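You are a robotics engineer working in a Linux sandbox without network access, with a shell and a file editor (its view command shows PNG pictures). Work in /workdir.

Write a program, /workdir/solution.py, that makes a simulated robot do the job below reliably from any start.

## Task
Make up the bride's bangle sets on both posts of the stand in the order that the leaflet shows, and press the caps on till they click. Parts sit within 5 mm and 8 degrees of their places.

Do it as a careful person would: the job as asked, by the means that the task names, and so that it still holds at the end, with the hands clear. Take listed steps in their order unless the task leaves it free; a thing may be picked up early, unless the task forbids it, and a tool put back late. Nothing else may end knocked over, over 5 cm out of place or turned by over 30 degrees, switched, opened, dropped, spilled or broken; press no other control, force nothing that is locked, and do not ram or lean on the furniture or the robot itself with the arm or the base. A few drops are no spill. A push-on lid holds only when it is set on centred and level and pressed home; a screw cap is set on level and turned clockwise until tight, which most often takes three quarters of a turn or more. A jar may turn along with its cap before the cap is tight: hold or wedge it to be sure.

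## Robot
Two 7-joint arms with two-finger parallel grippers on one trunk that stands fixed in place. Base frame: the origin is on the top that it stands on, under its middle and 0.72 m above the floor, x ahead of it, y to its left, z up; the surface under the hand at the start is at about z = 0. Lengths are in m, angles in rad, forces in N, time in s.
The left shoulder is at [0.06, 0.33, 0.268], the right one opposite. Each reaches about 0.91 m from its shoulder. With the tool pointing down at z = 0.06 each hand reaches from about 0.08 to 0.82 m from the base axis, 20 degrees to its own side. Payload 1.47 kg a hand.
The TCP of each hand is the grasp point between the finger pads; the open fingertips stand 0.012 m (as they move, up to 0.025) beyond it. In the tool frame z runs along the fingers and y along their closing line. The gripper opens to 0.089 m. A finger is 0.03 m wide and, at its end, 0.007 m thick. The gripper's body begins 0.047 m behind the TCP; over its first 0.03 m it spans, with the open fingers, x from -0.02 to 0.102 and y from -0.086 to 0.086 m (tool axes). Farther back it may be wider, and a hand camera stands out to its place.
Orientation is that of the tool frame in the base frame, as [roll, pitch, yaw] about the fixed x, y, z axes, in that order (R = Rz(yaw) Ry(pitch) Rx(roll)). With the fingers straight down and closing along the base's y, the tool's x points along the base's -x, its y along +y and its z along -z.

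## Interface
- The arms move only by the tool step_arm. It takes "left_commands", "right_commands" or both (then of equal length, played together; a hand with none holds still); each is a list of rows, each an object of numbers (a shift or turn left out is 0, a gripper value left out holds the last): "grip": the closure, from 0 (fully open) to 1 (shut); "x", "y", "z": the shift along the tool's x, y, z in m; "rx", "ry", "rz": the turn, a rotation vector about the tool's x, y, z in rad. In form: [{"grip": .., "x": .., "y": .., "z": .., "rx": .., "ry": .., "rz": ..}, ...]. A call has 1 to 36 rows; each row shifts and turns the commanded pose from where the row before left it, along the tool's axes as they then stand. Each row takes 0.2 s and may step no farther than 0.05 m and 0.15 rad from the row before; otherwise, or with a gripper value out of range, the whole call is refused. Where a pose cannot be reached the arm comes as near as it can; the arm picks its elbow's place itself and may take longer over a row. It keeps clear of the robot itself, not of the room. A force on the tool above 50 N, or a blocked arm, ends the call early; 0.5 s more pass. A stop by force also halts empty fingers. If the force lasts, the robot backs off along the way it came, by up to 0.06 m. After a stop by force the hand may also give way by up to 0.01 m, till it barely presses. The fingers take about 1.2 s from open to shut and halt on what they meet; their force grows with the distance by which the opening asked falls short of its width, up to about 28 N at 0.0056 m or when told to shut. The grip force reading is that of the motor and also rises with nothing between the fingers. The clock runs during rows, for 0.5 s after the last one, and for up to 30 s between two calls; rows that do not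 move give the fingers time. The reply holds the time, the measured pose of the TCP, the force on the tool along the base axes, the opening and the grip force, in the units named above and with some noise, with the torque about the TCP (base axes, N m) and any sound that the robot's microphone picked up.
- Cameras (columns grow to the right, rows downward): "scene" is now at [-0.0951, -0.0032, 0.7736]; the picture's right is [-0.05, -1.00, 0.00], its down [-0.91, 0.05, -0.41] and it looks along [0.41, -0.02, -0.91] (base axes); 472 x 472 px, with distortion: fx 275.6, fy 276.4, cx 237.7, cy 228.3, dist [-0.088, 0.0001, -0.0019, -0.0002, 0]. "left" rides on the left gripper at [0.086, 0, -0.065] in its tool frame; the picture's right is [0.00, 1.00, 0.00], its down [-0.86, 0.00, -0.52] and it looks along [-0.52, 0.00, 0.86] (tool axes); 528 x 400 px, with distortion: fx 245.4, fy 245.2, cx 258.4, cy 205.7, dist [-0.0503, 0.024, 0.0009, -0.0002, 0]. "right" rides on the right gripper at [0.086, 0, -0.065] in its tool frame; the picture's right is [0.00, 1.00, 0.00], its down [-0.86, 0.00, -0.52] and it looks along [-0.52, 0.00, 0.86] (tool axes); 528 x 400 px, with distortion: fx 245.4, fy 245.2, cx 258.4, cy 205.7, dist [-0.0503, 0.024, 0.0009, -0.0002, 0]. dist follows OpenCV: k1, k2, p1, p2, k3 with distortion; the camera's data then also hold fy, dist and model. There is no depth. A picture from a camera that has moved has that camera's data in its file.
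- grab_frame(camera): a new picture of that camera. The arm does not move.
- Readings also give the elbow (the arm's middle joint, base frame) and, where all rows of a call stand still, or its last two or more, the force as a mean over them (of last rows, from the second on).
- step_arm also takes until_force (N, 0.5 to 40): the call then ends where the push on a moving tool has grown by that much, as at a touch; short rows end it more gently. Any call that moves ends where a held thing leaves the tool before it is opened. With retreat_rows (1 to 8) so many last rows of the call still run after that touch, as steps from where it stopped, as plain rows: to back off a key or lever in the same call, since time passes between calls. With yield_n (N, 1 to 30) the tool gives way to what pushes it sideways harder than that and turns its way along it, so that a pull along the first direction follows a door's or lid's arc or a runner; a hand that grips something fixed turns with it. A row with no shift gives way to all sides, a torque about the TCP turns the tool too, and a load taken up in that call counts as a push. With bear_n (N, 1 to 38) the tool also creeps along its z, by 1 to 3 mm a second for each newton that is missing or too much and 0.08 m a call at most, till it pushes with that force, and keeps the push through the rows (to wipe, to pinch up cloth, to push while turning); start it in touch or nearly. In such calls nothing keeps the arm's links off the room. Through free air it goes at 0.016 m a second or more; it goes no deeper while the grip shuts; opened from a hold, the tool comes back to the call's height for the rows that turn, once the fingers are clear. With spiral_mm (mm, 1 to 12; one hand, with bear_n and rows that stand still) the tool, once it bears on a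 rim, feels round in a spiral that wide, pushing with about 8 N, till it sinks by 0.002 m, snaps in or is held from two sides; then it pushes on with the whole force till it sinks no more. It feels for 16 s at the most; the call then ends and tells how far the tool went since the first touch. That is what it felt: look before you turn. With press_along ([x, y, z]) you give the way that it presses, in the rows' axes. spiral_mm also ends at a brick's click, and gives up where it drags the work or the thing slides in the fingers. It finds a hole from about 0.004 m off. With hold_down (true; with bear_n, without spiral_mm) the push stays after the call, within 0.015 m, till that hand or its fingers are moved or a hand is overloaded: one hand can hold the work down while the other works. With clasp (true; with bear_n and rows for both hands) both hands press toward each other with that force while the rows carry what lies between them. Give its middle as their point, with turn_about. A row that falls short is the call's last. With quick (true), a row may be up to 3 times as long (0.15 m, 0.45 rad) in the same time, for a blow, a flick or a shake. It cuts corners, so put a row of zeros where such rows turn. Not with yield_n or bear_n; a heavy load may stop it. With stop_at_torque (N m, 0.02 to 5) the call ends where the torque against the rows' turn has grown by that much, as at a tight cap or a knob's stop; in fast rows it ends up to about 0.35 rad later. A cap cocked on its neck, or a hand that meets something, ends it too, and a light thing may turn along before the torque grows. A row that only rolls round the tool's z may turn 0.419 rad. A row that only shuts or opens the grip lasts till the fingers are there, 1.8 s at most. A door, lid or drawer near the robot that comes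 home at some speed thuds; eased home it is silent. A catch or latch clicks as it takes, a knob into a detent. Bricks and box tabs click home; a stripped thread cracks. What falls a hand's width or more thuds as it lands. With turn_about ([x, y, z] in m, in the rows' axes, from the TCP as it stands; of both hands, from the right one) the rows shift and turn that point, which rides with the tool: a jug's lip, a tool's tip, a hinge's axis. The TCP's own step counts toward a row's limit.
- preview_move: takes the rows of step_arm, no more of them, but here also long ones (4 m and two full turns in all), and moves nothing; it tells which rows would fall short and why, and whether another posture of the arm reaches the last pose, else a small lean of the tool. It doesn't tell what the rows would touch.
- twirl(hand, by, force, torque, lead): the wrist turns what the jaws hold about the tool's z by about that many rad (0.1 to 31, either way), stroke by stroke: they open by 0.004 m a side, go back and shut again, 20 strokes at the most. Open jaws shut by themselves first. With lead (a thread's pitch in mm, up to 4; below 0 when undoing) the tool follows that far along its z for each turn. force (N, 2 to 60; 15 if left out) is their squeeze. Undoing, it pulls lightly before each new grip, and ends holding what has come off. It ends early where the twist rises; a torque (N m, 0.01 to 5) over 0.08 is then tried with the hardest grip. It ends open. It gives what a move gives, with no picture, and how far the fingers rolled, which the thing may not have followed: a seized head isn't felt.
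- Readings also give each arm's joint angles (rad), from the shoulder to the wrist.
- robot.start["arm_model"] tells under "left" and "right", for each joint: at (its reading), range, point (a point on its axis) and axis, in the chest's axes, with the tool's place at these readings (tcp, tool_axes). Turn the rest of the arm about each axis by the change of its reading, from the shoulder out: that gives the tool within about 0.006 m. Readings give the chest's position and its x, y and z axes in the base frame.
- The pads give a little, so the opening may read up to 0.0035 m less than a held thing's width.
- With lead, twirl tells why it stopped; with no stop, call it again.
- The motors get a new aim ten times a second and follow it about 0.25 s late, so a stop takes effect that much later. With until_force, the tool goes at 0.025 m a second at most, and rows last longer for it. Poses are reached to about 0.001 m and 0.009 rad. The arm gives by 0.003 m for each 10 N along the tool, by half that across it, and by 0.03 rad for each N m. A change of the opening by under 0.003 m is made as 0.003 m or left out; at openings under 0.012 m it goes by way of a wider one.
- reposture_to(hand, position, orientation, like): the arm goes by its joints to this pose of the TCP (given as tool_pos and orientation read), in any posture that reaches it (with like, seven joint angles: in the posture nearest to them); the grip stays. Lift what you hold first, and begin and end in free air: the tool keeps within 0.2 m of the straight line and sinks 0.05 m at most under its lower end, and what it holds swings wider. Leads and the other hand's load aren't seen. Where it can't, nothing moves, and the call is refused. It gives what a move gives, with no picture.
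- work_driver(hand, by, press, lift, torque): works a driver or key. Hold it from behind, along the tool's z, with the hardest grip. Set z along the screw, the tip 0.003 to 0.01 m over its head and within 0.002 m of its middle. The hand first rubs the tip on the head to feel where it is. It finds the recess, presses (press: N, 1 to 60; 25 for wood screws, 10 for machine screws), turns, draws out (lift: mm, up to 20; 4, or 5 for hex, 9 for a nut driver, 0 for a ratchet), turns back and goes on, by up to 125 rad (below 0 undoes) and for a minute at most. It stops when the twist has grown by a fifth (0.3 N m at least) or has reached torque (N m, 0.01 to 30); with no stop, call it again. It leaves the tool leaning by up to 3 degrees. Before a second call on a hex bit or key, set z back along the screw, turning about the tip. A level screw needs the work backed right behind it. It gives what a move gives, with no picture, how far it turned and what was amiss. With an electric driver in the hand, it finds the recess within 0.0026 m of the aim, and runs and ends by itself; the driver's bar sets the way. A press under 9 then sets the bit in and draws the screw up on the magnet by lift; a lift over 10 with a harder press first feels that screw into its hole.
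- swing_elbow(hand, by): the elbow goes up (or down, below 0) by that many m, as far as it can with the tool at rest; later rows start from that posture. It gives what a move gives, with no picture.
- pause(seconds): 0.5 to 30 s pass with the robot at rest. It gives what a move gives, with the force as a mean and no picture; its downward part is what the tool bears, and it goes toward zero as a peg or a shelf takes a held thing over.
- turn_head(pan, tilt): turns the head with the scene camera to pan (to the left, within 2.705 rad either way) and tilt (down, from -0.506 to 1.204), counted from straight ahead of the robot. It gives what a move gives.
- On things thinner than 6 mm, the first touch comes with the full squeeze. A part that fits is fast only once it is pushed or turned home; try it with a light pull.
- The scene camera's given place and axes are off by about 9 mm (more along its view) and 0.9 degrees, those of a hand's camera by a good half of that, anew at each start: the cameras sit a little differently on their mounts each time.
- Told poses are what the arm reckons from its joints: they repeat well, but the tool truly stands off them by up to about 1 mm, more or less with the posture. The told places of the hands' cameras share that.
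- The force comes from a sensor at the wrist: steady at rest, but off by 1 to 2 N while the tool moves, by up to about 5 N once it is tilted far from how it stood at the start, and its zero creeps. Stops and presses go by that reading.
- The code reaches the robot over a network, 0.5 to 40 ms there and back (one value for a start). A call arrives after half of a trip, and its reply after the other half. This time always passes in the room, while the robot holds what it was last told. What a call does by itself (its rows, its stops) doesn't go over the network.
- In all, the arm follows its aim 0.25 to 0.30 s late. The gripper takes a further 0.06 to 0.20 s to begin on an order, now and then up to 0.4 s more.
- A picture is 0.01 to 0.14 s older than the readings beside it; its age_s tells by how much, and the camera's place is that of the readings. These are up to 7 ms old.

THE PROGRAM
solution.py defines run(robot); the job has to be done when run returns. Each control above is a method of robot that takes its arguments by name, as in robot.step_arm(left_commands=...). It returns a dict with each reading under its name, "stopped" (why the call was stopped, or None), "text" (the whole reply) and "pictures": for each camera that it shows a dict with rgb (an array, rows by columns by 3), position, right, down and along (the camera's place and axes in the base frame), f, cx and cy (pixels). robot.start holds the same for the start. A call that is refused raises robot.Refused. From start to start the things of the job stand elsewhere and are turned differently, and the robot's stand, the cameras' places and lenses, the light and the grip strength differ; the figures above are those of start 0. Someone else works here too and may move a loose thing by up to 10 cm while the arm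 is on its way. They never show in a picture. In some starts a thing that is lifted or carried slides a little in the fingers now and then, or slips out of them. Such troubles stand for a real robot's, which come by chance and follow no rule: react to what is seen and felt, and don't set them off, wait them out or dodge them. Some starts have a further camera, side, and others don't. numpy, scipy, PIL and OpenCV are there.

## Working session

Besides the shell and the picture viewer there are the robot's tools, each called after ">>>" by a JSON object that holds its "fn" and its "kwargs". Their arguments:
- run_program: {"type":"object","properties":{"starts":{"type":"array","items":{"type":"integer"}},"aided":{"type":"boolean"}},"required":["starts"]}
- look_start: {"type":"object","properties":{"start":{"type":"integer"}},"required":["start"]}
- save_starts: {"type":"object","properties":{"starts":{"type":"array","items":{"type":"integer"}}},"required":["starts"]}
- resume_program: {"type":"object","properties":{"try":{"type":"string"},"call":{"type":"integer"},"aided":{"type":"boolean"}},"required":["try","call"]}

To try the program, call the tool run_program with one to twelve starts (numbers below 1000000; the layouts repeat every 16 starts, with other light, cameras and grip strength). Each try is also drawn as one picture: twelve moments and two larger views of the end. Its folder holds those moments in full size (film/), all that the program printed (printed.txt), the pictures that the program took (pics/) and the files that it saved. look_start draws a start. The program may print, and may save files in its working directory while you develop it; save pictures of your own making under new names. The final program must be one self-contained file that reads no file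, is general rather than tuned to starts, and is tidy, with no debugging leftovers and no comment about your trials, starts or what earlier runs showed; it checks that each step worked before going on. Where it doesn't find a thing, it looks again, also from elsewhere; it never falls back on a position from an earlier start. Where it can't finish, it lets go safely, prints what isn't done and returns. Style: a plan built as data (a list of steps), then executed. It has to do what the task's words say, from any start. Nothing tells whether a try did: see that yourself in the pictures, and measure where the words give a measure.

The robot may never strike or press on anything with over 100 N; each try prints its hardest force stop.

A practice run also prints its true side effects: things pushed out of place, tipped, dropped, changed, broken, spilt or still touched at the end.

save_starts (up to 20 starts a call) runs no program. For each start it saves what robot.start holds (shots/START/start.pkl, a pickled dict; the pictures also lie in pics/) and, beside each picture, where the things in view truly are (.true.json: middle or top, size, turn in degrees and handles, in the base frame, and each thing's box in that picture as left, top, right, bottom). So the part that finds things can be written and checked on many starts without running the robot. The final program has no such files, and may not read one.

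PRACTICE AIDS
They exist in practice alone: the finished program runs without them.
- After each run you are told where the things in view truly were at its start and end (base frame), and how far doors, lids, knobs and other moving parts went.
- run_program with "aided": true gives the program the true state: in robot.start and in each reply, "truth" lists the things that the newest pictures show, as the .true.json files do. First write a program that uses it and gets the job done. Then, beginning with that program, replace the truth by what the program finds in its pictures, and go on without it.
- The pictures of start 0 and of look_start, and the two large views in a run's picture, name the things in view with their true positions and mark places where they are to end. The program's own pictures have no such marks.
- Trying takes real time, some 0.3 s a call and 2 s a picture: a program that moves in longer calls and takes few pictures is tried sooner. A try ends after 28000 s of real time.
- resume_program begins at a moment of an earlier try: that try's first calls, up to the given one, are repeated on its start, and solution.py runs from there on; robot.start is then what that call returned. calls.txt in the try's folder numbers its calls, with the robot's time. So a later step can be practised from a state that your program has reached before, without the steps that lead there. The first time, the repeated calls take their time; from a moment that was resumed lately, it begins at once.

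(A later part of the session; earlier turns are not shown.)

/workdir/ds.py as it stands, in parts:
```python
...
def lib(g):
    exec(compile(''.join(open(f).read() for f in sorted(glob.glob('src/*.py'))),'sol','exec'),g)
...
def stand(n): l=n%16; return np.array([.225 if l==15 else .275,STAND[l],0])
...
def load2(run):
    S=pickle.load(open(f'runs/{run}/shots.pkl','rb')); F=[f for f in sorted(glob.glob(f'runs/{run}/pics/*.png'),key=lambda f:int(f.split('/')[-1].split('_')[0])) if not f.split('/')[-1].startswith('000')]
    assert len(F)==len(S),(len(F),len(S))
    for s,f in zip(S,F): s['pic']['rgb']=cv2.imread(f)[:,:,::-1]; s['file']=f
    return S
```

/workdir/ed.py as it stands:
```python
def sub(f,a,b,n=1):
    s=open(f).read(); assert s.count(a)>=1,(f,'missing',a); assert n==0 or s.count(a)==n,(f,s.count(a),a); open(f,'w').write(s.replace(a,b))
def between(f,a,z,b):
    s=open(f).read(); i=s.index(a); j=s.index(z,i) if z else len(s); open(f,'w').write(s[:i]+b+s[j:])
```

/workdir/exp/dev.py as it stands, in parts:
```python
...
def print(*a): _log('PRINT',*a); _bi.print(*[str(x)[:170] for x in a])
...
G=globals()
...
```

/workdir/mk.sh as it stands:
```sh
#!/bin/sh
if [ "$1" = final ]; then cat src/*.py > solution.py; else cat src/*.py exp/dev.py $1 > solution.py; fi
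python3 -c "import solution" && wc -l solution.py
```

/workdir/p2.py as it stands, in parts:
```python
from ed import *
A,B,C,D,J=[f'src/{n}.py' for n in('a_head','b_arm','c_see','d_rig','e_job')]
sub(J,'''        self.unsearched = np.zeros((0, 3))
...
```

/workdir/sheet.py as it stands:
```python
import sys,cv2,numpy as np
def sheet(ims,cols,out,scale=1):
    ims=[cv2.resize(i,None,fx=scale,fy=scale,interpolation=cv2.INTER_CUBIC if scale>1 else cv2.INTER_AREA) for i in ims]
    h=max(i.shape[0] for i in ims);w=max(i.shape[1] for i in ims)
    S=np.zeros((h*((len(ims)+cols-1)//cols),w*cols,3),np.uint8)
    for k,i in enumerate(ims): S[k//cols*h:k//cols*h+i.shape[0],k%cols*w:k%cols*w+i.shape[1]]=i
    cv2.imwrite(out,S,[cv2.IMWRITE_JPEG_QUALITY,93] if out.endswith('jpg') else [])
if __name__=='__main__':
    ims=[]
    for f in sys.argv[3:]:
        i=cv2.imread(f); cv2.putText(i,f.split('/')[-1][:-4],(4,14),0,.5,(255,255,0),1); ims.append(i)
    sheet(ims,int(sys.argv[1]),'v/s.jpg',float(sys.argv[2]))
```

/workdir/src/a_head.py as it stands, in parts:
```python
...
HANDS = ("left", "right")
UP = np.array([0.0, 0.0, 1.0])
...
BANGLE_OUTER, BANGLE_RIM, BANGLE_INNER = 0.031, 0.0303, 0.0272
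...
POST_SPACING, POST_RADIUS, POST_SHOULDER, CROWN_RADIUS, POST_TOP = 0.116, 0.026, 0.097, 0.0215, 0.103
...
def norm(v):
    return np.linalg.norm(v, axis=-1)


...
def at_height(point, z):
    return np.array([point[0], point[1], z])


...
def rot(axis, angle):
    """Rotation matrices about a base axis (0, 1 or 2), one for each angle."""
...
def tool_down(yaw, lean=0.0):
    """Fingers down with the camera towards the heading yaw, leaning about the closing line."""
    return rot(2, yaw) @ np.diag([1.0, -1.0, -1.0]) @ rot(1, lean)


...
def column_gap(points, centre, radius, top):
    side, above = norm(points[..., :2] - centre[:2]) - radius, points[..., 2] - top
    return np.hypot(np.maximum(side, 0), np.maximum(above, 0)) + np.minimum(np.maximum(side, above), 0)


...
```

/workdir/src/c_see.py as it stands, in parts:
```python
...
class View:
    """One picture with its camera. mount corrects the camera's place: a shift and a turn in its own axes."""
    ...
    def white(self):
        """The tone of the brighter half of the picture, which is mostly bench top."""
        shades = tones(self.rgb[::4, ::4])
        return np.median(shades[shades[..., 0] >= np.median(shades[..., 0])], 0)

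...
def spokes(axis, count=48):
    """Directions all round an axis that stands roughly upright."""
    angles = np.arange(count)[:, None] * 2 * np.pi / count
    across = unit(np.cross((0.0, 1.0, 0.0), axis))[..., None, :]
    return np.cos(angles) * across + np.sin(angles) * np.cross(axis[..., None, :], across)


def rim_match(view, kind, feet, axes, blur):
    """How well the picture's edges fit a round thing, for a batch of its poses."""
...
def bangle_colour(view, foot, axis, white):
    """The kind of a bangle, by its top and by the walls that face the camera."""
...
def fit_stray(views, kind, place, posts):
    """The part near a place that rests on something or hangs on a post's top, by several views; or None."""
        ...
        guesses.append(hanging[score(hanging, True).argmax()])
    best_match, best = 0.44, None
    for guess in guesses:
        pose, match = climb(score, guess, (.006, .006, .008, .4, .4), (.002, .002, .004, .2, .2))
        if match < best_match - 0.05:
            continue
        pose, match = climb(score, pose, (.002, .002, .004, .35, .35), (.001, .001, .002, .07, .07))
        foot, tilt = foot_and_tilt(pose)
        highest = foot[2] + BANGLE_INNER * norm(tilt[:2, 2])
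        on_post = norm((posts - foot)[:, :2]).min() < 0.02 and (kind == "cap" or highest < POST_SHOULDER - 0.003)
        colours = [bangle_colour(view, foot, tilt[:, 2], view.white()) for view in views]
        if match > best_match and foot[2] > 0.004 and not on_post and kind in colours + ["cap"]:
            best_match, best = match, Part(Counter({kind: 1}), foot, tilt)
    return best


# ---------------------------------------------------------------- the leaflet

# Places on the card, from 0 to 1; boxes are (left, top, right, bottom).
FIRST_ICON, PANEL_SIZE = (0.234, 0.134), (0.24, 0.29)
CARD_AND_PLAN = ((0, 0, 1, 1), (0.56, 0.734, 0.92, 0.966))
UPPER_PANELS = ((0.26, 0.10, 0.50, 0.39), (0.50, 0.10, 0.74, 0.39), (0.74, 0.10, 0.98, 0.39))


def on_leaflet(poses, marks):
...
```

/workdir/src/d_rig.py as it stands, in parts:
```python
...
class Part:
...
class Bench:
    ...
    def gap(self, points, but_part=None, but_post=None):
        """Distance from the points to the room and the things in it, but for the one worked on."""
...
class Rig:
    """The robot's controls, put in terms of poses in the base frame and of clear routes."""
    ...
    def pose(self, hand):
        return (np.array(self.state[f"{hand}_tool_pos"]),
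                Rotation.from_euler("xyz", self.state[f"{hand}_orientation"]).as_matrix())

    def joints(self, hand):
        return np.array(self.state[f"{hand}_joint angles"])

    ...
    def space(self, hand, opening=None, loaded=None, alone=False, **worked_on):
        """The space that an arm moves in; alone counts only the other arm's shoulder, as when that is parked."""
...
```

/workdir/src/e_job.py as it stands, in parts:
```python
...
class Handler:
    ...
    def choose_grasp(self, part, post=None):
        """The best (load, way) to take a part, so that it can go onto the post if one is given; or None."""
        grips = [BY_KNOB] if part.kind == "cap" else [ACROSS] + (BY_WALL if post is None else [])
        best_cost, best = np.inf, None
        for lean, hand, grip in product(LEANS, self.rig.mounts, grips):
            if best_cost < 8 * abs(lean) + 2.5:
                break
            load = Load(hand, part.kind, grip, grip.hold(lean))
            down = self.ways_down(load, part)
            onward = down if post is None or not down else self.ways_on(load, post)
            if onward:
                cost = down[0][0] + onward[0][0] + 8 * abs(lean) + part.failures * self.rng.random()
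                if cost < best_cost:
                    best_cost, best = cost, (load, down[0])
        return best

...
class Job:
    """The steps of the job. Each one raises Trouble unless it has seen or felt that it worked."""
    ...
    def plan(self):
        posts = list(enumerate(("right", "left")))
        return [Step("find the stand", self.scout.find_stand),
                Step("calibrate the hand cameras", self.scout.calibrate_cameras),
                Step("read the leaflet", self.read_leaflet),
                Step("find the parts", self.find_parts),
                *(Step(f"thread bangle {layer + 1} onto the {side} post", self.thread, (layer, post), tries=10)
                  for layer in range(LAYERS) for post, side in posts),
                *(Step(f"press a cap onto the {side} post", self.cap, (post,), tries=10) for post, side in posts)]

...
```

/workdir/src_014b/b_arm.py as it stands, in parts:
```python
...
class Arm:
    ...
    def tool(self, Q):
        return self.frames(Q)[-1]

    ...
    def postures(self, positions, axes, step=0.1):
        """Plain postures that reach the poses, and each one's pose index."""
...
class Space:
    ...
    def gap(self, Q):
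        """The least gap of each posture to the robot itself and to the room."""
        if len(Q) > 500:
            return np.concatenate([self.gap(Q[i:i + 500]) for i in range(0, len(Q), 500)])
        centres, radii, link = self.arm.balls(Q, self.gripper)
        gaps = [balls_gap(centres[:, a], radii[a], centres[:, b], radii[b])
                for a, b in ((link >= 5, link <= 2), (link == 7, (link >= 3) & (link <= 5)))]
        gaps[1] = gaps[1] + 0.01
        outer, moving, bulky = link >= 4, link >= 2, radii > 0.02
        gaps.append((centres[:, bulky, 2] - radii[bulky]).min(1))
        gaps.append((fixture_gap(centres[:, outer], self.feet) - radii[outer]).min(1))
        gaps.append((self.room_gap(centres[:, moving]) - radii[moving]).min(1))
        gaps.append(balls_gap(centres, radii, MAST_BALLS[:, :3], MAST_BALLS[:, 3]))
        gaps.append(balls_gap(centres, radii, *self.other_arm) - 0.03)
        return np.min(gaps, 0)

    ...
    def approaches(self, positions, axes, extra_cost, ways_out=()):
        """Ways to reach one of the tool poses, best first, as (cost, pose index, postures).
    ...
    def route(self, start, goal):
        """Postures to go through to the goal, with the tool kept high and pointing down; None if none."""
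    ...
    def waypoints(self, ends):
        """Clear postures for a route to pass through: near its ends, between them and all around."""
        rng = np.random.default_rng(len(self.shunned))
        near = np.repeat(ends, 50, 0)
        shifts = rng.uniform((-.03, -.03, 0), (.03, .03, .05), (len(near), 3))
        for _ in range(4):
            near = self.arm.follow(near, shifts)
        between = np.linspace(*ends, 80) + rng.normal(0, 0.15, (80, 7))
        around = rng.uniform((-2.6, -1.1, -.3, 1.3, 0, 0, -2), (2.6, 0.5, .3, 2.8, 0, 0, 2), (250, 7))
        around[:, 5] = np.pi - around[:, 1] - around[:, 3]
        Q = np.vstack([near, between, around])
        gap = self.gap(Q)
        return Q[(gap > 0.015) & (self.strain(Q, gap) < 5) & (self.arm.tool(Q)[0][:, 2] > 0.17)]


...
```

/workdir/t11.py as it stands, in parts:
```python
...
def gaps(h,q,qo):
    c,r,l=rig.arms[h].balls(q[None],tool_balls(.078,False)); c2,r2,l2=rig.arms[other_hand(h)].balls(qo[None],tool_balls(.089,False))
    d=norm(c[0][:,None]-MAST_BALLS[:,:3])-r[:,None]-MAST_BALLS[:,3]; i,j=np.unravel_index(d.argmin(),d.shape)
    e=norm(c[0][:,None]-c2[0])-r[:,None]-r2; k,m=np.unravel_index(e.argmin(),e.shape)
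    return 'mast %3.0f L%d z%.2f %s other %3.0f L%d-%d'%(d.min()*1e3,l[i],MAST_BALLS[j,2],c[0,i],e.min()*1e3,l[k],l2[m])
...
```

```bash
cd /workdir && for r in 8 12 9; do echo == $r; grep -E "DROP|fit_stray|PRINT" runs/016_start$r/log.txt | grep -v "Not done" | sed 's/thread bangle/tb/; s/onto the//; s/press a cap//' | cut -c1-150; done; grep -A40 "DROP cap" runs/016_start8/log.txt | cut -c1-200 | head -44
```

```text
== 8
  55.9   58 PRINT The leaflet shows, from the bottom up: gold, red, green, pearl, red, gold
 162.5  171 DROP red (0, 1) 0.25 []
 163.9  172 PRINT tb 2  right post: the red part is not in the fingers
 177.1  200 fit_stray red 3 None
 249.4  271 DROP red (1, 1) 0.85 [('lac bangle', [-0.013, 0.051, 0.093], 54)]
 251.0  272 PRINT tb 2  left post: the red part is not in the fingers
 263.0  301 fit_stray red 3 (array([-0.013,  0.052,  0.093]), 54)
 285.0  315 PRINT tb 2  left post: no clear route for the left arm
 298.8  344 fit_stray red 3 (array([-0.013,  0.052,  0.093]), 55)
 455.7  501 DROP pearl (0, 3) 0.1 [('pearl bangle', [-0.056, -0.093, 0.019], 27)]
 457.3  502 PRINT tb 4  right post: the pearl part is not in the fingers
 469.8  533 fit_stray pearl 3 (array([-0.056, -0.093,  0.021]), 28)
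 559.6  617 DROP pearl (1, 3) 0.85 [('pearl bangle', [-0.01, 0.045, 0.094], 58)]
 561.0  618 PRINT tb 4  left post: the pearl part is not in the fingers
 573.2  646 fit_stray pearl 3 (array([-0.009,  0.045,  0.094]), 59)
 617.7  686 PRINT tb 4  left post: no clear route for the right arm
 621.3  691 PRINT tb 4  left post: no clear route for the right arm
 624.8  694 PRINT tb 4  left post: no clear route for the left arm
 706.0  779 DROP red (1, 4) 0.25 [('lac bangle', [-0.07, -0.023, 0.018], 156)]
 707.6  780 PRINT tb 5  left post: the red part is not in the fingers
 719.6  802 fit_stray red 3 (array([-0.069, -0.022,  0.019]), 24)
 798.1  878 DROP gold (0, 5) 0.25 []
 799.5  879 PRINT tb 6  right post: the gold part is not in the fingers
 810.3  906 fit_stray gold 3 None
 886.8  977 DROP gold (1, 5) 0.0 []
 888.2  978 PRINT tb 6  left post: the gold part is not in the fingers
 900.5 1004 fit_stray gold 3 None
 985.0 1092 DROP cap (0, 6) 0.1 [('post cap', [-0.105, -0.037, 0.017], 132)]
 986.7 1093 PRINT   right post: the cap part is not in the fingers
 998.3 1119 fit_stray cap 3 (array([-0.099, -0.029,  0.026]), 34)
1023.6 1139 PRINT   right post: stopped in row 1 (left hand): the held thing left the tool; the commanded pose is now the measured one
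1025.2 1140 PRINT   right post: the cap part is not in the fingers
1039.0 1166 fit_stray cap 3 (array([-0.103, -0.059,  0.035]), 6)
1064.4 1183 PRINT   right post: the cap part is not in the fingers
1077.2 1208 fit_stray cap 3 (array([-0.103, -0.06 ,  0.035]), 5)
1104.6 1227 PRINT   right post: the cap part is not in the fingers
1116.9 1249 fit_stray cap 3 (array([-0.103, -0.059,  0.035]), 6)
1145.0 1270 PRINT   right post: the cap part is not in the fingers
1157.7 1294 fit_stray cap 3 (array([-0.103, -0.059,  0.035]), 5)
1186.8 1314 PRINT   right post: the cap part is not in the fingers
1205.4 1343 fit_stray cap 3 (array([-0.102, -0.059,  0.035]), 4)
1233.2 1364 PRINT   right post: the cap part is not in the fingers
1249.5 1390 fit_stray cap 3 (array([-0.103, -0.059,  0.035]), 6)
1279.3 1408 PRINT   right post: the cap part is not in the fingers
1293.7 1431 fit_stray cap 3 (array([-0.103, -0.059,  0.035]), 5)
1321.0 1450 PRINT   right post: the cap part is not in the fingers
== 12
  58.0   59 PRINT The leaflet shows, from the bottom up: gold, red, green, pearl, red, gold
 125.5  128 DROP gold (1, 0) 0.4 [('kara bangle', [-0.07, -0.006, 0.02], 156)]
 127.1  129 PRINT tb 1  left post: the gold part is not in the fingers
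 138.2  157 fit_stray gold 3 (array([-0.07 , -0.007,  0.021]), 24)
 224.4  245 DROP red (0, 1) 0.1 []
 225.9  246 PRINT tb 2  right post: the red part is not in the fingers
 238.3  266 fit_stray red 3 None
 294.2  323 DROP red (1, 1) 0.4 [('lac bangle', [-0.078, -0.046, 0.016], 160)]
 295.6  324 PRINT tb 2  left post: the red part is not in the fingers
 306.6  349 fit_stray red 3 (array([-0.076, -0.047,  0.019]), 21)
 349.9  388 PRINT tb 2  left post: the red part is not where it was seen
 400.4  440 DROP green (0, 2) 0.1 []
 401.8  441 PRINT tb 3  right post: the green part is not in the fingers
 413.3  465 fit_stray green 3 None
 489.2  540 DROP green (1, 2) 0.0 []
 490.6  541 PRINT tb 3  left post: the green part is not in the fingers
 503.3  568 fit_stray green 3 (array([-0.104,  0.108,  0.011]), 1)
 639.0  705 DROP red (0, 4) 0.85 [('lac bangle', [-0.004, -0.071, 0.094], 135)]
 640.4  706 PRINT tb 5  right post: the red part is not in the fingers
 654.9  729 fit_stray red 3 (array([-0.003, -0.072,  0.096]), 46)
 733.9  811 DROP red (1, 4) 0.0 [('lac bangle', [-0.144, 0.047, 0.031], 90)]
 735.2  812 PRINT tb 5  left post: the red part is not in the fingers
 745.5  832 fit_stray red 3 None
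 826.2  910 fit_stray red 3 (array([-0.001, -0.054,  0.086]), 56)
 852.1  938 PRINT tb 5  left post: the red part is not in the fingers
 866.8  960 fit_stray red 3 None
 945.5 1041 fit_stray red 3 (array([-0.004, -0.055,  0.087]), 50)
 965.2 1060 PRINT tb 5  left post: the red part is not in the fingers
 977.0 1083 fit_stray red 3 None
1023.1 1130 PRINT tb 5  left post: the red part is not where it was seen
1092.2 1208 fit_stray red 3 None
1115.3 1233 fit_stray red 3 (array([-0.002, -0.054,  0.087]), 56)
1141.0 1257 PRINT tb 5  left post: the red part is not in the fingers
1157.9 1283 fit_stray red 3 None
1205.4 1327 PRINT tb 5  left post: the red part is not where it was seen
1276.1 1405 fit_stray red 3 None
1298.9 1427 fit_stray red 3 (array([-0.001, -0.055,  0.086]), 56)
1318.9 1449 PRINT tb 5  left post: stopped in row 1 (right hand): the held thing left the tool; the commanded pose is now the measured one
1320.2 1450 PRINT tb 5  left post: the red part is not in the fingers
1331.9 1471 fit_stray red 3 None
1412.7 1556 fit_stray red 3 None
1436.9 1582 fit_stray red 3 (array([-0.001, -0.055,  0.087]), 48)
1462.2 1607 PRINT tb 5  left post: the red part is not in the fingers
1474.5 1629 fit_stray red 3 None
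1526.5 1675 PRINT tb 5  left post: the red part is not where it was seen
== 9
  38.0   42 PRINT The leaflet shows, from the bottom up: gold, red, green, pearl, red, gold
  96.8  101 DROP gold (1, 0) 0.25 []
  98.3  102 PRINT tb 1  left post: the gold part is not in the fingers
 109.6  129 fit_stray gold 3 None
 172.0  186 DROP red (0, 1) 0.25 [('lac bangle', [-0.065, 0.025, 0.019], 154)]
 173.3  187 PRINT tb 2  right post: the red part is not in the fingers
 184.8  213 fit_stray red 3 (array([-0.065,  0.026,  0.02 ]), 27)
 264.3  287 DROP red (1, 1) 0.65 [('lac bangle', [-0.012, 0.064, 0.093], 51)]
 265.6  288 PRINT tb 2  left post: the red part is not in the fingers
 277.1  314 fit_stray red 3 (array([-0.011,  0.064,  0.093]), 51)
 305.0  335 PRINT tb 2  left post: no clear route for the right arm
 340.6  375 DROP green (0, 2) 0.65 [('lac bangle', [-0.025, 0.003, 0.034], 164)]
 342.3  376 PRINT tb 3  right post: the green part is not in the fingers
 353.8  400 fit_stray green 3 (array([-0.025,  0.004,  0.034]), 16)
 436.3  476 DROP green (1, 2) 0.65 []
 437.8  477 PRINT tb 3  left post: the green part is not in the fingers
 449.3  502 fit_stray green 3 None
 570.1  622 DROP red (0, 4) 0.25 [('lac bangle', [-0.07, 0.02, 0.018], 156)]
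 571.4  623 PRINT tb 5  right post: the red part is not in the fingers
 582.5  646 fit_stray red 3 (array([-0.07 ,  0.02 ,  0.019]), 24)
 604.4  660 PRINT tb 5  right post: the fingers met something on their way down
 615.7  680 fit_stray red 3 (array([-0.07 ,  0.02 ,  0.018]), 24)
 636.9  694 PRINT tb 5  right post: the fingers met something on their way down
 648.1  714 fit_stray red 3 (array([-0.07 ,  0.02 ,  0.018]), 24)
 670.4  729 PRINT tb 5  right post: the fingers met something on their way down
 684.8  752 fit_stray red 3 (array([-0.07 ,  0.02 ,  0.018]), 24)
 721.1  784 PRINT tb 5  right post: the red part is not where it was seen
 765.7  828 DROP red (1, 4) 0.75 []
 767.0  829 PRINT tb 5  left post: the red part is not in the fingers
 779.2  855 fit_stray red 3 None
 883.7  962 DROP cap (0, 6) 0.85 []
 885.5  963 PRINT   right post: the cap part is not in the fingers
 896.9  985 fit_stray cap 3 None
 956.3 1094 DROP cap (1, 6) 0.4 []
 957.8 1095 PRINT   left post: the cap part is not in the fingers
 969.1 1116 fit_stray cap 3 None
1023.7 1219 PRINT Both bangle sets are made up.
 985.0 1092 DROP cap (0, 6) 0.1 [('post cap', [-0.105, -0.037, 0.017], 132)]
 986.7 1093 PRINT press a cap onto the right post: the cap part is not in the fingers
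 988.8 1096 look 109 right ['find_stray', 'look_from']
 992.5 1100 look 110 right ['find_stray', 'look_from']
 998.3 1105 look 111 left ['find_stray', 'look_from']
 998.3 1119 fit_stray cap 3 (array([-0.099, -0.029,  0.026]), 34)
 998.3 1119 choose_grasp cap [ 0.1695 -0.1487  0.015 ] None ('left', 0.0, -0.4, 1.4)
1019.4 1133 move left off [-0.   1.1  0.5] F [-0.4 -0.2 -0.2]
1022.2 1137 call step_arm stopped in row 1 (left hand): the held thing left the tool; the commanded pose is now the measured one None [array([ 0.2, -0.4, -0.1]), array([-0.3, -0.1, -0.4])] [0.0104, 0.
1023.6 1139 PRINT press a cap onto the right post: stopped in row 1 (left hand): the held thing left the tool; the commanded pose is now the measured one
1025.2 1140 PRINT press a cap onto the right post: the cap part is not in the fingers
1030.2 1144 look 112 right ['find_stray', 'look_from']
1033.8 1148 look 113 right ['find_stray', 'look_from']
1039.0 1153 look 114 left ['find_stray', 'look_from']
1039.0 1166 fit_stray cap 3 (array([-0.103, -0.059,  0.035]), 6)
1039.0 1166 choose_grasp cap [ 0.172  -0.174   0.0221] None ('left', 0.0, 0.4, 0.7)
1059.5 1179 move left off [-0.7 -0.   0.4] F [-0.1  0.3 -0.4]
1064.4 1183 PRINT press a cap onto the right post: the cap part is not in the fingers
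1068.8 1187 look 115 right ['find_stray', 'look_from']
1072.4 1190 look 116 right ['find_stray', 'look_from']
1077.2 1195 look 117 left ['find_stray', 'look_from']
1077.2 1208 fit_stray cap 3 (array([-0.103, -0.06 ,  0.035]), 5)
1077.2 1208 choose_grasp cap [ 0.1721 -0.1741  0.022 ] None ('right', 0.0, -0.4, 0.9)
1099.8 1223 move right off [ 0.9 -0.3 -0.2] F [-0.3 -0.9  0. ]
1104.6 1227 PRINT press a cap onto the right post: the cap part is not in the fingers
1106.9 1229 look 118 right ['find_stray', 'look_from']
1110.5 1232 look 119 right ['find_stray', 'look_from']
1116.9 1238 look 120 left ['find_stray', 'look_from']
1116.9 1249 fit_stray cap 3 (array([-0.103, -0.059,  0.035]), 6)
1116.9 1250 choose_grasp cap [ 0.1719 -0.1742  0.0217] None ('right', 0.0, -0.2, 3.1)
1139.7 1266 move right off [ 0.2  0.4 -0.2] F [-0.2 -0.6 -0.1]
1145.0 1270 PRINT press a cap onto the right post: the cap part is not in the fingers
1147.4 1272 look 121 right ['find_stray', 'look_from']
1151.2 1276 look 122 right ['find_stray', 'look_from']
1157.7 1281 look 123 left ['find_stray', 'look_from']
1157.7 1294 fit_stray cap 3 (array([-0.103, -0.059,  0.035]), 5)
1157.7 1294 choose_grasp cap [ 0.172  -0.1741  0.0223] None ('right', 0.0, 0.4, 1.4)
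1182.0 1311 move right off [ 0.3 -0.2 -0.2] F [-0.3 -0.2 -0.1]
1186.8 1314 PRINT press a cap onto the right post: the cap part is not in the fingers
1194.2 1321 look 124 left ['find_stray', 'look_from']
1200.0 1326 look 125 right ['find_stray', 'look_from']
```

```bash
cd /workdir && grep -B7 "no clear route" runs/016_start8/log.txt | cut -c1-220; grep -B3 "met something" runs/016_start9/log.txt | cut -c1-400; grep -B4 "no clear route" runs/016_start9/log.txt | cut -c1-220; grep -A14 "DROP cap (0" runs/016_start9/log.txt | cut -c1-160
```

```text
 249.4  271 DROP red (1, 1) 0.85 [('lac bangle', [-0.013, 0.051, 0.093], 54)]
 251.0  272 PRINT thread bangle 2 onto the left post: the red part is not in the fingers
 252.8  274 look 40 right ['find_stray', 'look_from']
 256.5  277 look 41 right ['find_stray', 'look_from']
 263.0  282 look 42 left ['find_stray', 'look_from']
 263.0  301 fit_stray red 3 (array([-0.013,  0.052,  0.093]), 54)
 263.0  301 choose_grasp red [ 0.2663 -0.0614  0.09  ] None ('left', 0.0, -0.2, 2.4)
 285.0  315 PRINT thread bangle 2 onto the left post: no clear route for the left arm
--
 573.2  628 look 67 left ['find_stray', 'look_from']
 573.2  646 fit_stray pearl 3 (array([-0.009,  0.045,  0.094]), 59)
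 573.2  647 choose_grasp pearl [ 0.269  -0.0663  0.0907] None ('left', 0.0, 0.6, 4.7)
 598.0  661 move left off [ 0.1 -0.  -0.2] F [ 0.1  0.  -0.1]
 601.7  667 choose_grasp pearl [ 0.14   -0.1398  0.    ] 1 ('right', 0.0, 0.0, 1.9)
 613.6  681 move left off [ 1.  -0.   0.4] F [0.2 0.4 1.8]
 616.6  683 choose_grasp pearl [ 0.14   -0.1398  0.    ] 1 ('right', 0.0, 0.0, 1.9)
 617.7  686 PRINT thread bangle 4 onto the left post: no clear route for the right arm
 617.7  686 choose_grasp pearl [ 0.14   -0.1398  0.    ] 1 ('right', 0.0, 0.0, 2.0)
 621.3  691 PRINT thread bangle 4 onto the left post: no clear route for the right arm
 621.3  691 choose_grasp pearl [ 0.14   -0.1398  0.    ] 1 ('left', 0.0, 0.0, 2.3)
 624.8  694 PRINT thread bangle 4 onto the left post: no clear route for the left arm
 582.5  647 choose_grasp red [ 0.2077 -0.4946  0.0131] None ('right', -0.027, -0.4, 1.1)
 602.8  658 call step_arm stopped in row 7 (right hand): the force on the tool changed by as much as was asked; the commanded pose now lies on the row's line, as far along as the tool got None [array([-0.3, -0.4,  0. ]), array([-0.4,  1.3,  2. ])] [0.0888, 0.0277] [array([0.3   , 0.3298, 0.3796]), array([ 0.1667, -0.4996,  0.0344])]
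 602.8  658 move right off [-0.3 -0.2 -6.6] F [-0.4  1.3  2. ]
 604.4  660 PRINT thread bangle 5 onto the right post: the fingers met something on their way down
--
 615.7  681 choose_grasp red [ 0.2075 -0.4944  0.0127] None ('right', -0.027, -0.55, 1.7)
 635.4  693 call step_arm stopped in row 7 (right hand): the force on the tool changed by as much as was asked; the commanded pose now lies on the row's line, as far along as the tool got None [array([-0.5, -0.1,  0.2]), array([-0.4,  0.8,  3.5])] [0.0888, 0.0277] [array([0.3   , 0.3298, 0.3796]), array([ 0.1745, -0.5165,  0.0343])]
 635.4  693 move right off [-0.2 -0.5 -4.6] F [-0.4  0.8  3.5]
 636.9  694 PRINT thread bangle 5 onto the right post: the fingers met something on their way down
--
 648.1  715 choose_grasp red [ 0.2074 -0.4944  0.0125] None ('right', 0.027, 0.2, 3.3)
 668.7  728 call step_arm stopped in row 8 (right hand): the force on the tool changed by as much as was asked; the commanded pose now lies on the row's line, as far along as the tool got None [array([-0.2, -0.2,  0. ]), array([-1.1,  0.3,  2. ])] [0.0888, 0.0277] [array([0.3   , 0.3297, 0.3796]), array([ 0.1675, -0.4939,  0.0338])]
 668.7  728 move right off [-0.4 -0.2 -6. ] F [-1.1  0.3  2. ]
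 670.4  729 PRINT thread bangle 5 onto the right post: the fingers met something on their way down
 277.1  314 fit_stray red 3 (array([-0.011,  0.064,  0.093]), 51)
 277.1  314 choose_grasp red [ 0.268  -0.453   0.0895] None ('right', 0.0, 0.8, 3.4)
 301.2  329 move right off [-0.3  0.1  0.8] F [0.  0.3 0.1]
 305.0  334 choose_grasp red [ 0.44 -0.48  0.  ] 1 ('right', 0.0, 0.0, 0.2)
 305.0  335 PRINT thread bangle 2 onto the left post: no clear route for the right arm
 883.7  962 DROP cap (0, 6) 0.85 []
 885.5  963 PRINT press a cap onto the right post: the cap part is not in the fingers
 888.1  965 look 107 right ['find_stray', 'look_from']
 891.6  968 look 108 right ['find_stray', 'look_from']
 896.9  972 look 109 right ['find_stray', 'look_from']
 896.9  985 fit_stray cap 3 None
 911.5  995 look 110 right ['look_at_stack', 'look_from']
 911.5  995 fit_post 0 post 0.71 [ 0.2755 -0.5729] [0.9 0.2]
 911.5  995 fit_post 0 post 0.71 [ 0.2755 -0.5729] [0. 0.]
 911.5  995 choose_grasp cap [ 0.0672 -0.5026  0.    ] 0 ('right', 0.0, -0.2, 1.1)
 915.3  998 look 111 right ['look_again', 'look_for_parts']
 915.3  999 look_for_parts {'cap': 2} 0
 918.9 1001 move right off [-0.   1.  -0.2] F [ 0.2 -0.1  0.7]
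 924.1 1008 look 112 right ['_line_up', 'line_up']
 924.1 1008 fit_held cap 0.55 [ 0.  -0.4 -0.4  0. ]
```

```bash
cd /workdir && awk '{print}' runs/016_start8/calls.txt | sed -n '1,3p'; grep -nE " (59[0-9]|6[0-3][0-9])\.[0-9]" runs/016_start8/calls.txt | cut -c1-260 | head -40
```

```text
1 0.0 s grab_frame
2 0.1 s grab_frame
3 0.2 s grab_frame
365:365 592.4 s step_arm
366:366 593.7 s reposture_to
367:367 594.5 s step_arm
368:368 595.9 s step_arm
369:369 598.0 s step_arm
370:370 599.6 s step_arm
371:371 600.4 s step_arm
372:372 601.7 s step_arm
373:373 603.5 s reposture_to
374:374 605.4 s reposture_to
375:375 607.0 s reposture_to
376:376 608.1 s reposture_to
377:377 609.3 s reposture_to
378:378 610.1 s step_arm
379:379 611.5 s step_arm
380:380 613.6 s step_arm
381:381 615.0 s step_arm
382:382 616.6 s step_arm
383:383 617.7 s step_arm
384:384 621.3 s step_arm
385:385 624.8 s step_arm
386:386 626.7 s step_arm
387:387 628.2 s reposture_to
388:388 630.0 s reposture_to
389:389 632.6 s reposture_to
390:390 634.9 s reposture_to
391:391 635.6 s step_arm
392:392 635.7 s grab_frame
393:393 637.3 s step_arm
394:394 639.4 s step_arm
```

```bash
cd /workdir && cat >> exp/dev.py <<'E'
_trav=Rig.travel
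def _trav2(s,h,q):
    try: return _trav(s,h,q)
    except Trouble as t:
        if 'no clear' in str(t): _pk.dump(dict(h=h,q=q,state={k:v for k,v in s.state.items() if k not in('pictures','truth','text')},loaded=s.loaded,bench={k:([(p.kind,p.foot) for p in v] if k=='parts' else v) for k,v in vars(s.bench).items()}),open('noroute%d.pkl'%s.state['time_s'],'wb'))
        raise
Rig.travel=_trav2
E
cat > solution.py <<'E'
import pickle
def run(robot):
    s=robot.start
    pickle.dump({k:v for k,v in s.items() if k not in('pictures','truth','text')},open('st.pkl','wb'))
    for h in ('left','right'): print(s[h+'_joint angles'],s[h+'_tool_pos'])
E
```

```text
(no output)
```

>>> {"fn": "resume_program", "kwargs": {"try": "016_start8", "call": 383}}

```text
start 8: the program ran to its end; ended at 618 s after 0 calls; force stops 0; side effects: none; picture: runs/017_start8/film.png
truly, at the start (base frame, m): kara bangle middle [0.246, 0.222, 0.008], turned 40.0 degrees; kara bangle middle [0.205, -0.602, 0.008], turned -18.0 degrees; lac bangle middle [0.404, -0.155, 0.006], turned 63.0 degrees; lac bangle middle [0.169, 0.075, 0.006], turned -91.0 degrees; lac bangle middle [0.259, -0.332, 0.006], turned 125.0 degrees; lac bangle middle [0.37, 0.345, 0.006], turned -35.0 degrees; pearl bangle middle [0.443, -0.525, 0.006], turned -67.0 degrees; pearl bangle middle [0.381, 0.02, 0.006], turned -178.0 degrees; lac bangle middle [0.259, -0.47, 0.006], turned -100.0 degrees; lac bangle middle [0.268, 0.322, 0.006], turned 162.0 degrees; kara bangle middle [0.095, -0.078, 0.008], turned -14.0 degrees; kara bangle middle [0.473, -0.425, 0.008], turned 135.0 degrees; post cap middle [0.367, 0.117, 0.013], turned -162.0 degrees; post cap middle [0.397, -0.255, 0.013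], turned 41.0 degrees; leaflet middle [0.609, -0.114, 0.133], turned -96.0 degrees; bridal bangle stand middle [0.275, -0.115, 0.057], turned -90.0 degrees
truly, at the end (base frame, m): kara bangle middle [0.274, -0.058, 0.028], turned 0.0 degrees; kara bangle middle [0.205, -0.602, 0.008], turned -18.0 degrees; lac bangle middle [0.166, -0.237, 0.006], turned -163.0 degrees; lac bangle middle [0.275, -0.173, 0.042], turned -134.0 degrees; lac bangle middle [0.275, -0.173, 0.054], turned 156.0 degrees; lac bangle middle [0.275, -0.057, 0.054], turned -65.0 degrees; pearl bangle middle [0.139, -0.14, 0.006], turned 39.0 degrees; pearl bangle middle [0.275, -0.172, 0.066], turned 107.0 degrees; lac bangle middle [0.259, -0.47, 0.006], turned -100.0 degrees; lac bangle middle [0.274, -0.057, 0.042], turned 160.0 degrees; kara bangle middle [0.275, -0.173, 0.028], turned -17.0 degrees; kara bangle middle [0.473, -0.425, 0.008], turned 135.0 degrees; post cap middle [0.367, 0.117, 0.013], turned -162.0 degrees; post cap middle [0.397, -0.255, 0.013], turned 41.0 degrees; bridal bangle stand middle [0.275, -0.115, 0.057], turned -90.0 degrees; leaflet middle [0.609, -0.114, 0.133], turned -96.0 degrees
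[-0.73, 0.96, 1.667, 2.642, -0.876, 0.524, -0.466] [0.186, -0.0608, 0.1411]
[0.606, -0.442, -0.452, 1.981, -0.188, 1.56, 0.195] [0.42, -0.3299, 0.3801]
```

```bash
cd /workdir && ./mk.sh && cat > t22.py <<'E'
from ds import *
lib(globals())
class R: start=pickle.load(open(f'shots/8/start.pkl','rb'))
job=Job(R); rig=job.rig; b=job.bench; H=job.handler; rig.state=pickle.load(open('runs/017_start8/st.pkl','rb'))
b.middle=stand(8); b.posts=b.middle+np.array([[0,-.058,0],[0,.058,0]]); b.leaflet=np.array([.512,-.114,-.1]); rig.mounts=dict.fromkeys(HANDS,0)
p=Part(Counter(pearl=1),np.array([.14,-.14,0])); b.parts=[p]
load,way=H.choose_grasp(p,1); print(load.hand,way[2][0],rig.space('right').gap(way[2]))
sp=rig.space('left'); arm=rig.arms['left']; q=rig.joints('left'); print('left gap',sp.gap(q[None]),rig.pose('left'))
headings, reaches = (g.ravel() for g in np.meshgrid(np.arange(-1.6, 1.7, 0.4), (0.24, 0.36)))
positions = at_height(arm.shoulder, 0.38) + rot(2, headings)[:, :, 0] * reaches[:, None]
parks = sp.approaches(positions, tool_down(headings), 0.3 * np.abs(headings))
import time
for c,i,(g,) in parks: t=time.time(); r=sp.route(q,g); print(positions[i],g,r and len(r),round(time.time()-t,1))
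E
python3 t22.py
```

```text
1611 solution.py
right [ 1.9  -1.21 -0.66  2.91 -0.62  1.39  0.18] [-0.03 -0.04 -0.04 -0.05 -0.04 -0.03]
left gap [0.03] (array([ 0.19, -0.06,  0.14]), array([[-0.41, -0.87, -0.29],
       [-0.72,  0.5 , -0.48],
       [ 0.56,  0.01, -0.83]]))
[0.42 0.33 0.38] [-0.32 -0.4   0.24  1.98  0.09  1.55 -0.1 ] None 0.6
[0.3  0.33 0.38] [ 0.01 -0.78 -0.    2.24 -0.    1.68  0.  ] None 0.6
[0.39 0.47 0.38] [-0.72 -0.4   0.24  1.98  0.09  1.55 -0.1 ] None 0.6
[0.39 0.19 0.38] [ 0.08 -0.4   0.24  1.98  0.09  1.55 -0.1 ] None 0.7
[0.28 0.42 0.38] [-0.39 -0.78 -0.    2.24 -0.    1.68  0.  ] None 0.6
[0.28 0.24 0.38] [ 0.41 -0.78 -0.    2.24 -0.    1.68  0.  ] None 0.5
[0.31 0.59 0.38] [-1.12 -0.4   0.24  1.98  0.09  1.55 -0.1 ] None 0.6
[0.31 0.07 0.38] [ 0.48 -0.4   0.24  1.98  0.09  1.55 -0.1 ] None 0.7
[0.23 0.5  0.38] [-0.79 -0.78 -0.    2.24 -0.    1.68  0.  ] None 0.6
[0.23 0.16 0.38] [ 0.81 -0.78 -0.    2.24 -0.    1.68  0.  ] None 0.5
[0.19 0.67 0.38] [-1.52 -0.4   0.24  1.98  0.09  1.55 -0.1 ] None 0.7
[0.15 0.55 0.38] [-1.19 -0.78 -0.    2.24 -0.    1.68  0.  ] None 0.6
[ 0.19 -0.01  0.38] [ 0.88 -0.4   0.24  1.98  0.09  1.55 -0.1 ] None 0.6
[0.15 0.11 0.38] [ 1.03 -0.78  0.1   2.24  0.07  1.68 -0.1 ] None 0.5
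[0.05 0.69 0.38] [-1.92 -0.4   0.24  1.98  0.09  1.55 -0.1 ] None 0.6
[0.05 0.57 0.38] [-1.59 -0.78 -0.    2.24 -0.    1.68  0.  ] None 0.5
[0.05 0.09 0.38] [ 1.08 -0.83  0.28  2.24  0.21  1.71 -0.3 ] None 0.4
[ 0.05 -0.03  0.38] [ 1.28 -0.4   0.24  1.98  0.09  1.55 -0.1 ] None 0.4
```

```bash
cd /workdir && sed -i '$d' t22.py && cat >> t22.py <<'E'
g=parks[0][2][0]; ends=np.array([q,g]); W=sp.waypoints(ends); d=norm((W-q)*(1,1,1,1,.7,.7,.4)); o=np.argsort(d)
def info(a,b):
    Q=np.linspace(a,b,40); p,R=arm.tool(Q); return np.array([p[-1,2],R[:,2,2].max(),norm(p-np.linspace(p[0],p[-1],40)).max(),p[:,2].min()-min(p[0,2],p[-1,2]),sp.gap(Q).min()]).round(3).tolist()
for i in o[:60:3]: print(round(d[i],2),W[i],info(q,W[i]),info(W[i],g))
E
python3 t22.py
```

```text
right [ 1.9  -1.21 -0.66  2.91 -0.62  1.39  0.18] [-0.03 -0.04 -0.04 -0.05 -0.04 -0.03]
left gap [0.03] (array([ 0.19, -0.06,  0.14]), array([[-0.41, -0.87, -0.29],
       [-0.72,  0.5 , -0.48],
       [ 0.56,  0.01, -0.83]]))
0.31 [-0.54  0.94  1.7   2.42 -0.77  0.63 -0.45] [0.19, -0.827, 0.004, 0.0, 0.028] [0.38, -0.827, 0.219, -0.119, -0.006]
0.81 [-0.42  0.97  1.76  1.99 -0.61  0.97 -0.61] [0.287, -0.827, 0.02, 0.0, 0.027] [0.38, -0.827, 0.189, -0.135, 0.05]
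1.55 [-0.63 -0.13  0.9   2.23 -0.2   1.22 -0.16] [0.19, -0.827, 0.124, -0.095, -0.021] [0.38, -0.935, 0.014, 0.0, 0.083]
1.76 [-0.34 -0.13  0.75  2.08 -0.35  1.44  0.1 ] [0.259, -0.827, 0.156, -0.098, -0.021] [0.38, -0.873, 0.009, 0.0, 0.081]
1.98 [-0.32 -0.08  0.7   1.83  0.18  1.56 -0.08] [0.318, -0.827, 0.168, -0.078, -0.029] [0.38, -0.975, 0.015, 0.0, 0.083]
2.01 [-0.36 -0.41  0.58  2.18 -0.09  1.3  -0.29] [0.309, -0.827, 0.186, -0.106, -0.02] [0.38, -0.952, 0.002, 0.0, 0.083]
2.09 [-0.06 -0.24  0.46  2.05 -0.17  1.47 -0.04] [0.3, -0.827, 0.186, -0.11, -0.03] [0.38, -0.95, 0.005, 0.0, 0.083]
2.16 [-0.42 -0.25  0.32  1.95 -0.11  1.54  0.02] [0.343, -0.827, 0.215, -0.112, -0.022] [0.38, -0.976, 0.001, 0.0, 0.082]
2.21 [-0.34 -0.29  0.27  2.   -0.08  1.52 -0.24] [0.341, -0.827, 0.216, -0.116, -0.02] [0.38, -0.983, 0.001, 0.0, 0.083]
2.24 [-0.36 -0.29  0.25  2.1   0.13  1.49  0.13] [0.302, -0.827, 0.205, -0.122, -0.018] [0.38, -0.986, 0.002, 0.0, 0.081]
2.29 [-1.09 -0.32  0.28  1.96  0.    1.5   0.83] [0.364, -0.827, 0.268, -0.111, -0.057] [0.38, -0.996, 0.03, 0.0, 0.077]
2.33 [0.47 0.01 0.24 2.19 0.   0.95 1.09] [0.177, -0.827, 0.166, -0.139, -0.037] [0.38, -1.0, 0.047, 0.0, 0.077]
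2.34 [-0.3  -0.05  0.35  1.47  0.02  1.72  0.05] [0.445, -0.827, 0.233, -0.083, -0.03] [0.38, -1.0, 0.004, 0.0, 0.082]
2.35 [-0.39 -0.11  0.15  1.66  0.02  1.6  -0.25] [0.405, -0.827, 0.242, -0.107, -0.027] [0.38, -1.0, 0.006, 0.0, 0.083]
2.35 [-0.36 -0.22  0.2   1.73  0.04  1.62 -0.17] [0.413, -0.827, 0.24, -0.105, -0.023] [0.38, -1.0, 0.002, 0.0, 0.083]
2.37 [-0.32 -0.01  0.31  1.41  0.    1.74 -0.01] [0.449, -0.827, 0.238, -0.084, -0.03] [0.38, -1.0, 0.006, 0.0, 0.082]
2.39 [-1.5  -0.43  0.16  2.21  0.    1.36 -0.77] [0.312, -0.827, 0.312, -0.13, -0.065] [0.38, -0.998, 0.08, 0.0, 0.083]
2.42 [-0.16 -0.52  0.24  1.88 -0.03  1.39 -0.13] [0.49, -0.827, 0.258, -0.101, -0.026] [0.38, -0.919, 0.006, 0.0, 0.083]
2.43 [-1.05 -0.47 -0.07  2.46  0.    1.15 -1.35] [0.238, -0.827, 0.253, -0.153, -0.071] [0.38, -0.999, 0.059, 0.0, 0.081]
2.46 [-1.97  0.05  0.1   1.97  0.    1.12  0.73] [0.233, -0.827, 0.418, -0.136, -0.093] [0.38, -1.0, 0.183, 0.0, 0.067]
```

```bash
cd /workdir && cat > p3.py <<'E'
from ed import *
A,B,C,D,J=[f'src/{n}.py' for n in('a_head','b_arm','c_see','d_rig','e_job')]
sub(B,'''        between = np.linspace(*ends''','''        positions, axes = self.arm.tool(np.repeat(ends, 2, 0))
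        above, _ = self.arm.postures(positions + np.outer((0.07, 0.15) * 2, UP), axes, step=0.06)
        between = np.linspace(*ends''')
sub(B,'[near, between, around]','[near, above, between, around]')
sub(B,'near its ends, between them and all around','near and above its ends, between them and all around')
sub(B,'''        gaps.append((centres[:, bulky, 2] - radii[bulky]).min(1))
''','''        heights = centres[..., 2] - radii
        gaps.append(np.where(bulky | (heights < -0.001), heights, 1).min(1))    # the fingers may skim the bench
''')
sub(C,'''        highest = foot[2] + BANGLE_INNER * norm(tilt[:2, 2])
        on_post = norm((posts - foot)[:, :2]).min() < 0.02 and (kind == "cap" or highest < POST_SHOULDER - 0.003)
        colours = [bangle_colour(view, foot, tilt[:, 2], view.white()) for view in views]
        if match > best_match and foot[2] > 0.004 and not on_post and kind in colours + ["cap"]:
            best_match, best = match, Part(Counter({kind: 1}), foot, tilt)
    return best
''','''        colours = [bangle_colour(view, foot, tilt[:, 2], view.white()) for view in views]
        if match > best_match and kind in colours + ["cap"] and is_astray(kind, foot, tilt[:, 2], posts):
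            best_match, best = match, Part(Counter({kind: 1}), foot, tilt)
    return best


def is_astray(kind, foot, axis, posts):
    """Whether a part can be in this pose, and is then neither flat on the bench nor properly on a post."""
    rim = foot + BANGLE_RIM * spokes(axis)
    post = min(posts, key=lambda post: norm(post - foot))
    possible = column_gap(rim, post, POST_RADIUS, POST_TOP).min() > -0.003 and rim[:, 2].min() > -0.003
    on_post = norm((post - foot)[:2]) < 0.02 and (kind == "cap" or rim[:, 2].max() < POST_SHOULDER - 0.003)
    return possible and not on_post and rim[:, 2].max() > 0.009
''')
E
python3 p3.py; ./mk.sh; head -n -4 t22.py > t23.py; cat >> t23.py <<'E'
import time
for c,i,(g,) in parks[::3]: t=time.time(); r=sp.route(q,g); print(positions[i],g,r and len(r),round(time.time()-t,1))
E
python3 t23.py; cat > t24.py <<'E'
from ds import *
import sys,time
lib(globals())
ia=is_astray
def is_astray(kind,foot,axis,posts):
    rim = foot + BANGLE_RIM * spokes(axis); post = min(posts, key=lambda post: norm(post - foot)); r=ia(kind,foot,axis,posts)
    m=np.mean([rim_match(v,kind,foot[None],axis[None],.8) for v in V])
    O.append(f'[{m:.2f} {r} z{foot[2]*1e3:.0f} t{np.degrees(np.arccos(axis[2])):.0f} g{column_gap(rim, post, POST_RADIUS, POST_TOP).min()*1e3:.1f} lo{rim[:,2].min()*1e3:.1f}]'); return r
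def job(run):
    global V,O
    S=load2(run); out=''; G=[]; last=-9
    for i,s in enumerate(S):
        if 'find_stray' in s['tag']:
            if i!=last+1 or len(G[-1])==3: G.append([])
            G[-1].append(s); last=i
    K=[l.split()[3] for l in open(f'runs/{run}/log.txt') if 'fit_stray' in l]
    for D,k in list(zip(G,K))[:10]:
        V=[View(s['pic'],s['mount']) for s in D]; O=[]; place=at_height(np.mean([v.eye for v in V],0),0); t=time.time()
        r=fit_stray(V,k,place,D[0]['posts']); out+=f'{run} {k} {place[:2]} {bool(r)} {time.time()-t:.0f}s '+' '.join(dict.fromkeys(O))+'\n'
    return out
from multiprocessing import Pool
cv2.setNumThreads(1)
with Pool(2) as P: print(''.join(P.map(job,sys.argv[1:],1)))
E
OMP_NUM_THREADS=1 python3 t24.py 016_start8 016_start12 016_start9
```

```text
1621 solution.py
right [ 1.9  -1.21 -0.66  2.91 -0.62  1.39  0.18] [-0.03 -0.04 -0.04 -0.05 -0.04 -0.03]
left gap [0.03] (array([ 0.19, -0.06,  0.14]), array([[-0.41, -0.87, -0.29],
       [-0.72,  0.5 , -0.48],
       [ 0.56,  0.01, -0.83]]))
[0.42 0.33 0.38] [-0.32 -0.4   0.24  1.98  0.09  1.55 -0.1 ] None 1.0
[0.39 0.19 0.38] [ 0.08 -0.4   0.24  1.98  0.09  1.55 -0.1 ] None 1.0
[0.31 0.59 0.38] [-1.12 -0.4   0.24  1.98  0.09  1.55 -0.1 ] None 1.0
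[0.23 0.16 0.38] [ 0.81 -0.78 -0.    2.24 -0.    1.68  0.  ] None 1.0
[ 0.19 -0.01  0.38] [ 0.88 -0.4   0.24  1.98  0.09  1.55 -0.1 ] 3 0.6
[0.05 0.57 0.38] [-1.59 -0.78 -0.    2.24 -0.    1.68  0.  ] None 0.9
016_start8 red [ 0.28 -0.12] False 22s [0.67 False z1 t1 g64.3 lo0.5] [0.67 False z1 t0 g64.3 lo0.7] [0.47 False z-2 t24 g95.0 lo-14.3]
016_start8 red [ 0.28 -0.12] True 19s [0.68 False z1 t0 g64.8 lo1.0] [0.68 False z1 t0 g64.8 lo0.9] [0.72 True z90 t54 g0.1 lo65.4]
016_start8 red [ 0.28 -0.12] True 21s [0.68 False z1 t1 g64.8 lo0.4] [0.68 False z1 t1 g64.8 lo0.6] [0.47 False z-4 t22 g95.6 lo-14.8] [0.68 False z1 t1 g64.9 lo0.5] [0.72 True z90 t55 g0.1 lo65.2]
016_start8 pearl [ 0.28 -0.12] True 20s [0.48 True z16 t28 g10.5 lo1.5] [0.48 True z16 t28 g10.5 lo1.4]
016_start8 pearl [ 0.28 -0.12] True 18s [0.50 False z78 t28 g-0.8 lo63.7] [0.50 False z78 t28 g-1.0 lo63.5] [0.64 True z91 t59 g0.1 lo64.7] [0.64 True z91 t59 g0.0 lo64.7]
016_start8 red [ 0.28 -0.12] True 12s [0.71 True z14 t24 g21.6 lo1.3] [0.71 True z14 t24 g21.5 lo1.6]
016_start8 gold [ 0.28 -0.12] False 18s [0.69 False z1 t1 g106.9 lo0.9] [0.69 False z1 t1 g107.0 lo0.9] [0.69 False z1 t1 g106.9 lo1.0]
016_start8 gold [ 0.28 -0.12] False 19s [0.69 False z1 t0 g56.0 lo1.3] [0.45 False z-7 t29 g97.4 lo-21.5] [0.69 False z1 t0 g56.1 lo1.3] [0.67 False z85 t5 g3.2 lo83.0] [0.67 False z85 t3 g3.7 lo83.4]
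016_start8 cap [ 0.27 -0.12] True 14s [0.44 True z15 t35 g52.4 lo-2.4] [0.44 True z15 t34 g52.3 lo-2.2] [0.52 False z95 t21 g0.4 lo84.4] [0.61 False z94 t3 g0.1 lo92.6] [0.54 False z95 t12 g1.3 lo89.3] [0.60 False z95 t11 g2.8 lo89.2]
016_start8 cap [ 0.27 -0.12] True 15s [0.54 True z22 t6 g45.5 lo19.0] [0.61 False z94 t5 g0.1 lo91.2] [0.60 False z95 t12 g2.7 lo89.2]
016_start12 gold [ 0.28 -0.11] True 21s [0.66 True z14 t24 g29.1 lo1.7] [0.66 True z14 t24 g29.0 lo1.8]
016_start12 red [ 0.27 -0.12] False 10s 
016_start12 red [ 0.27 -0.12] True 16s [0.71 True z13 t21 g20.7 lo2.2] [0.71 True z13 t21 g20.6 lo2.2]
016_start12 green [ 0.27 -0.11] False 15s 
016_start12 green [ 0.27 -0.12] False 21s [0.53 False z5 t1 g59.0 lo3.8] [0.54 False z1 t1 g62.2 lo0.2]
016_start12 red [ 0.27 -0.12] True 12s [0.68 True z91 t46 g-0.2 lo69.6]
016_start12 red [ 0.27 -0.12] False 13s [0.58 False z77 t6 g3.0 lo73.7] [0.59 False z77 t6 g3.1 lo73.5] [0.50 False z78 t32 g-2.5 lo61.9] [0.51 False z78 t29 g-2.5 lo62.9]
016_start12 red [ 0.12 -0.08] False 8s [0.45 False z83 t56 g-11.8 lo58.0] [0.45 False z83 t56 g-11.9 lo57.8]
016_start12 red [ 0.27 -0.12] True 12s [0.59 False z78 t8 g1.8 lo73.6] [0.59 False z78 t7 g1.9 lo73.6] [0.50 True z78 t32 g-2.8 lo62.1]
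016_start12 red [ 0.12 -0.08] False 8s [0.45 False z83 t51 g-6.5 lo60.1] [0.45 False z84 t50 g-6.4 lo60.3]
016_start9 gold [ 0.28 -0.52] False 20s 
016_start9 red [ 0.28 -0.52] True 18s [0.67 True z15 t27 g17.1 lo0.6] [0.67 True z14 t27 g17.1 lo0.6]
016_start9 red [ 0.28 -0.51] True 17s [0.67 True z90 t51 g-0.3 lo66.0]
016_start9 green [ 0.28 -0.52] True 14s [0.66 True z29 t16 g3.0 lo20.3]
016_start9 green [ 0.28 -0.51] False 15s [0.69 False z2 t2 g85.3 lo0.9] [0.70 False z-1 t1 g86.8 lo-1.4] [0.70 False z-1 t1 g86.7 lo-1.2]
016_start9 red [ 0.28 -0.51] True 12s [0.71 True z13 t24 g23.5 lo1.0]
016_start9 red [ 0.28 -0.52] True 12s [0.71 True z13 t24 g23.6 lo0.6]
016_start9 red [ 0.28 -0.51] True 12s [0.71 True z13 t24 g23.6 lo0.5] [0.71 True z13 t24 g23.6 lo0.4]
016_start9 red [ 0.28 -0.51] True 12s [0.71 True z13 t24 g23.6 lo0.4] [0.71 True z13 t24 g23.7 lo0.4]
016_start9 red [ 0.28 -0.52] False 12s [0.57 False z76 t15 g1.3 lo68.1] [0.57 False z76 t14 g1.6 lo68.5] [0.52 False z75 t24 g0.9 lo62.9] [0.52 False z75 t25 g0.7 lo62.8]
```

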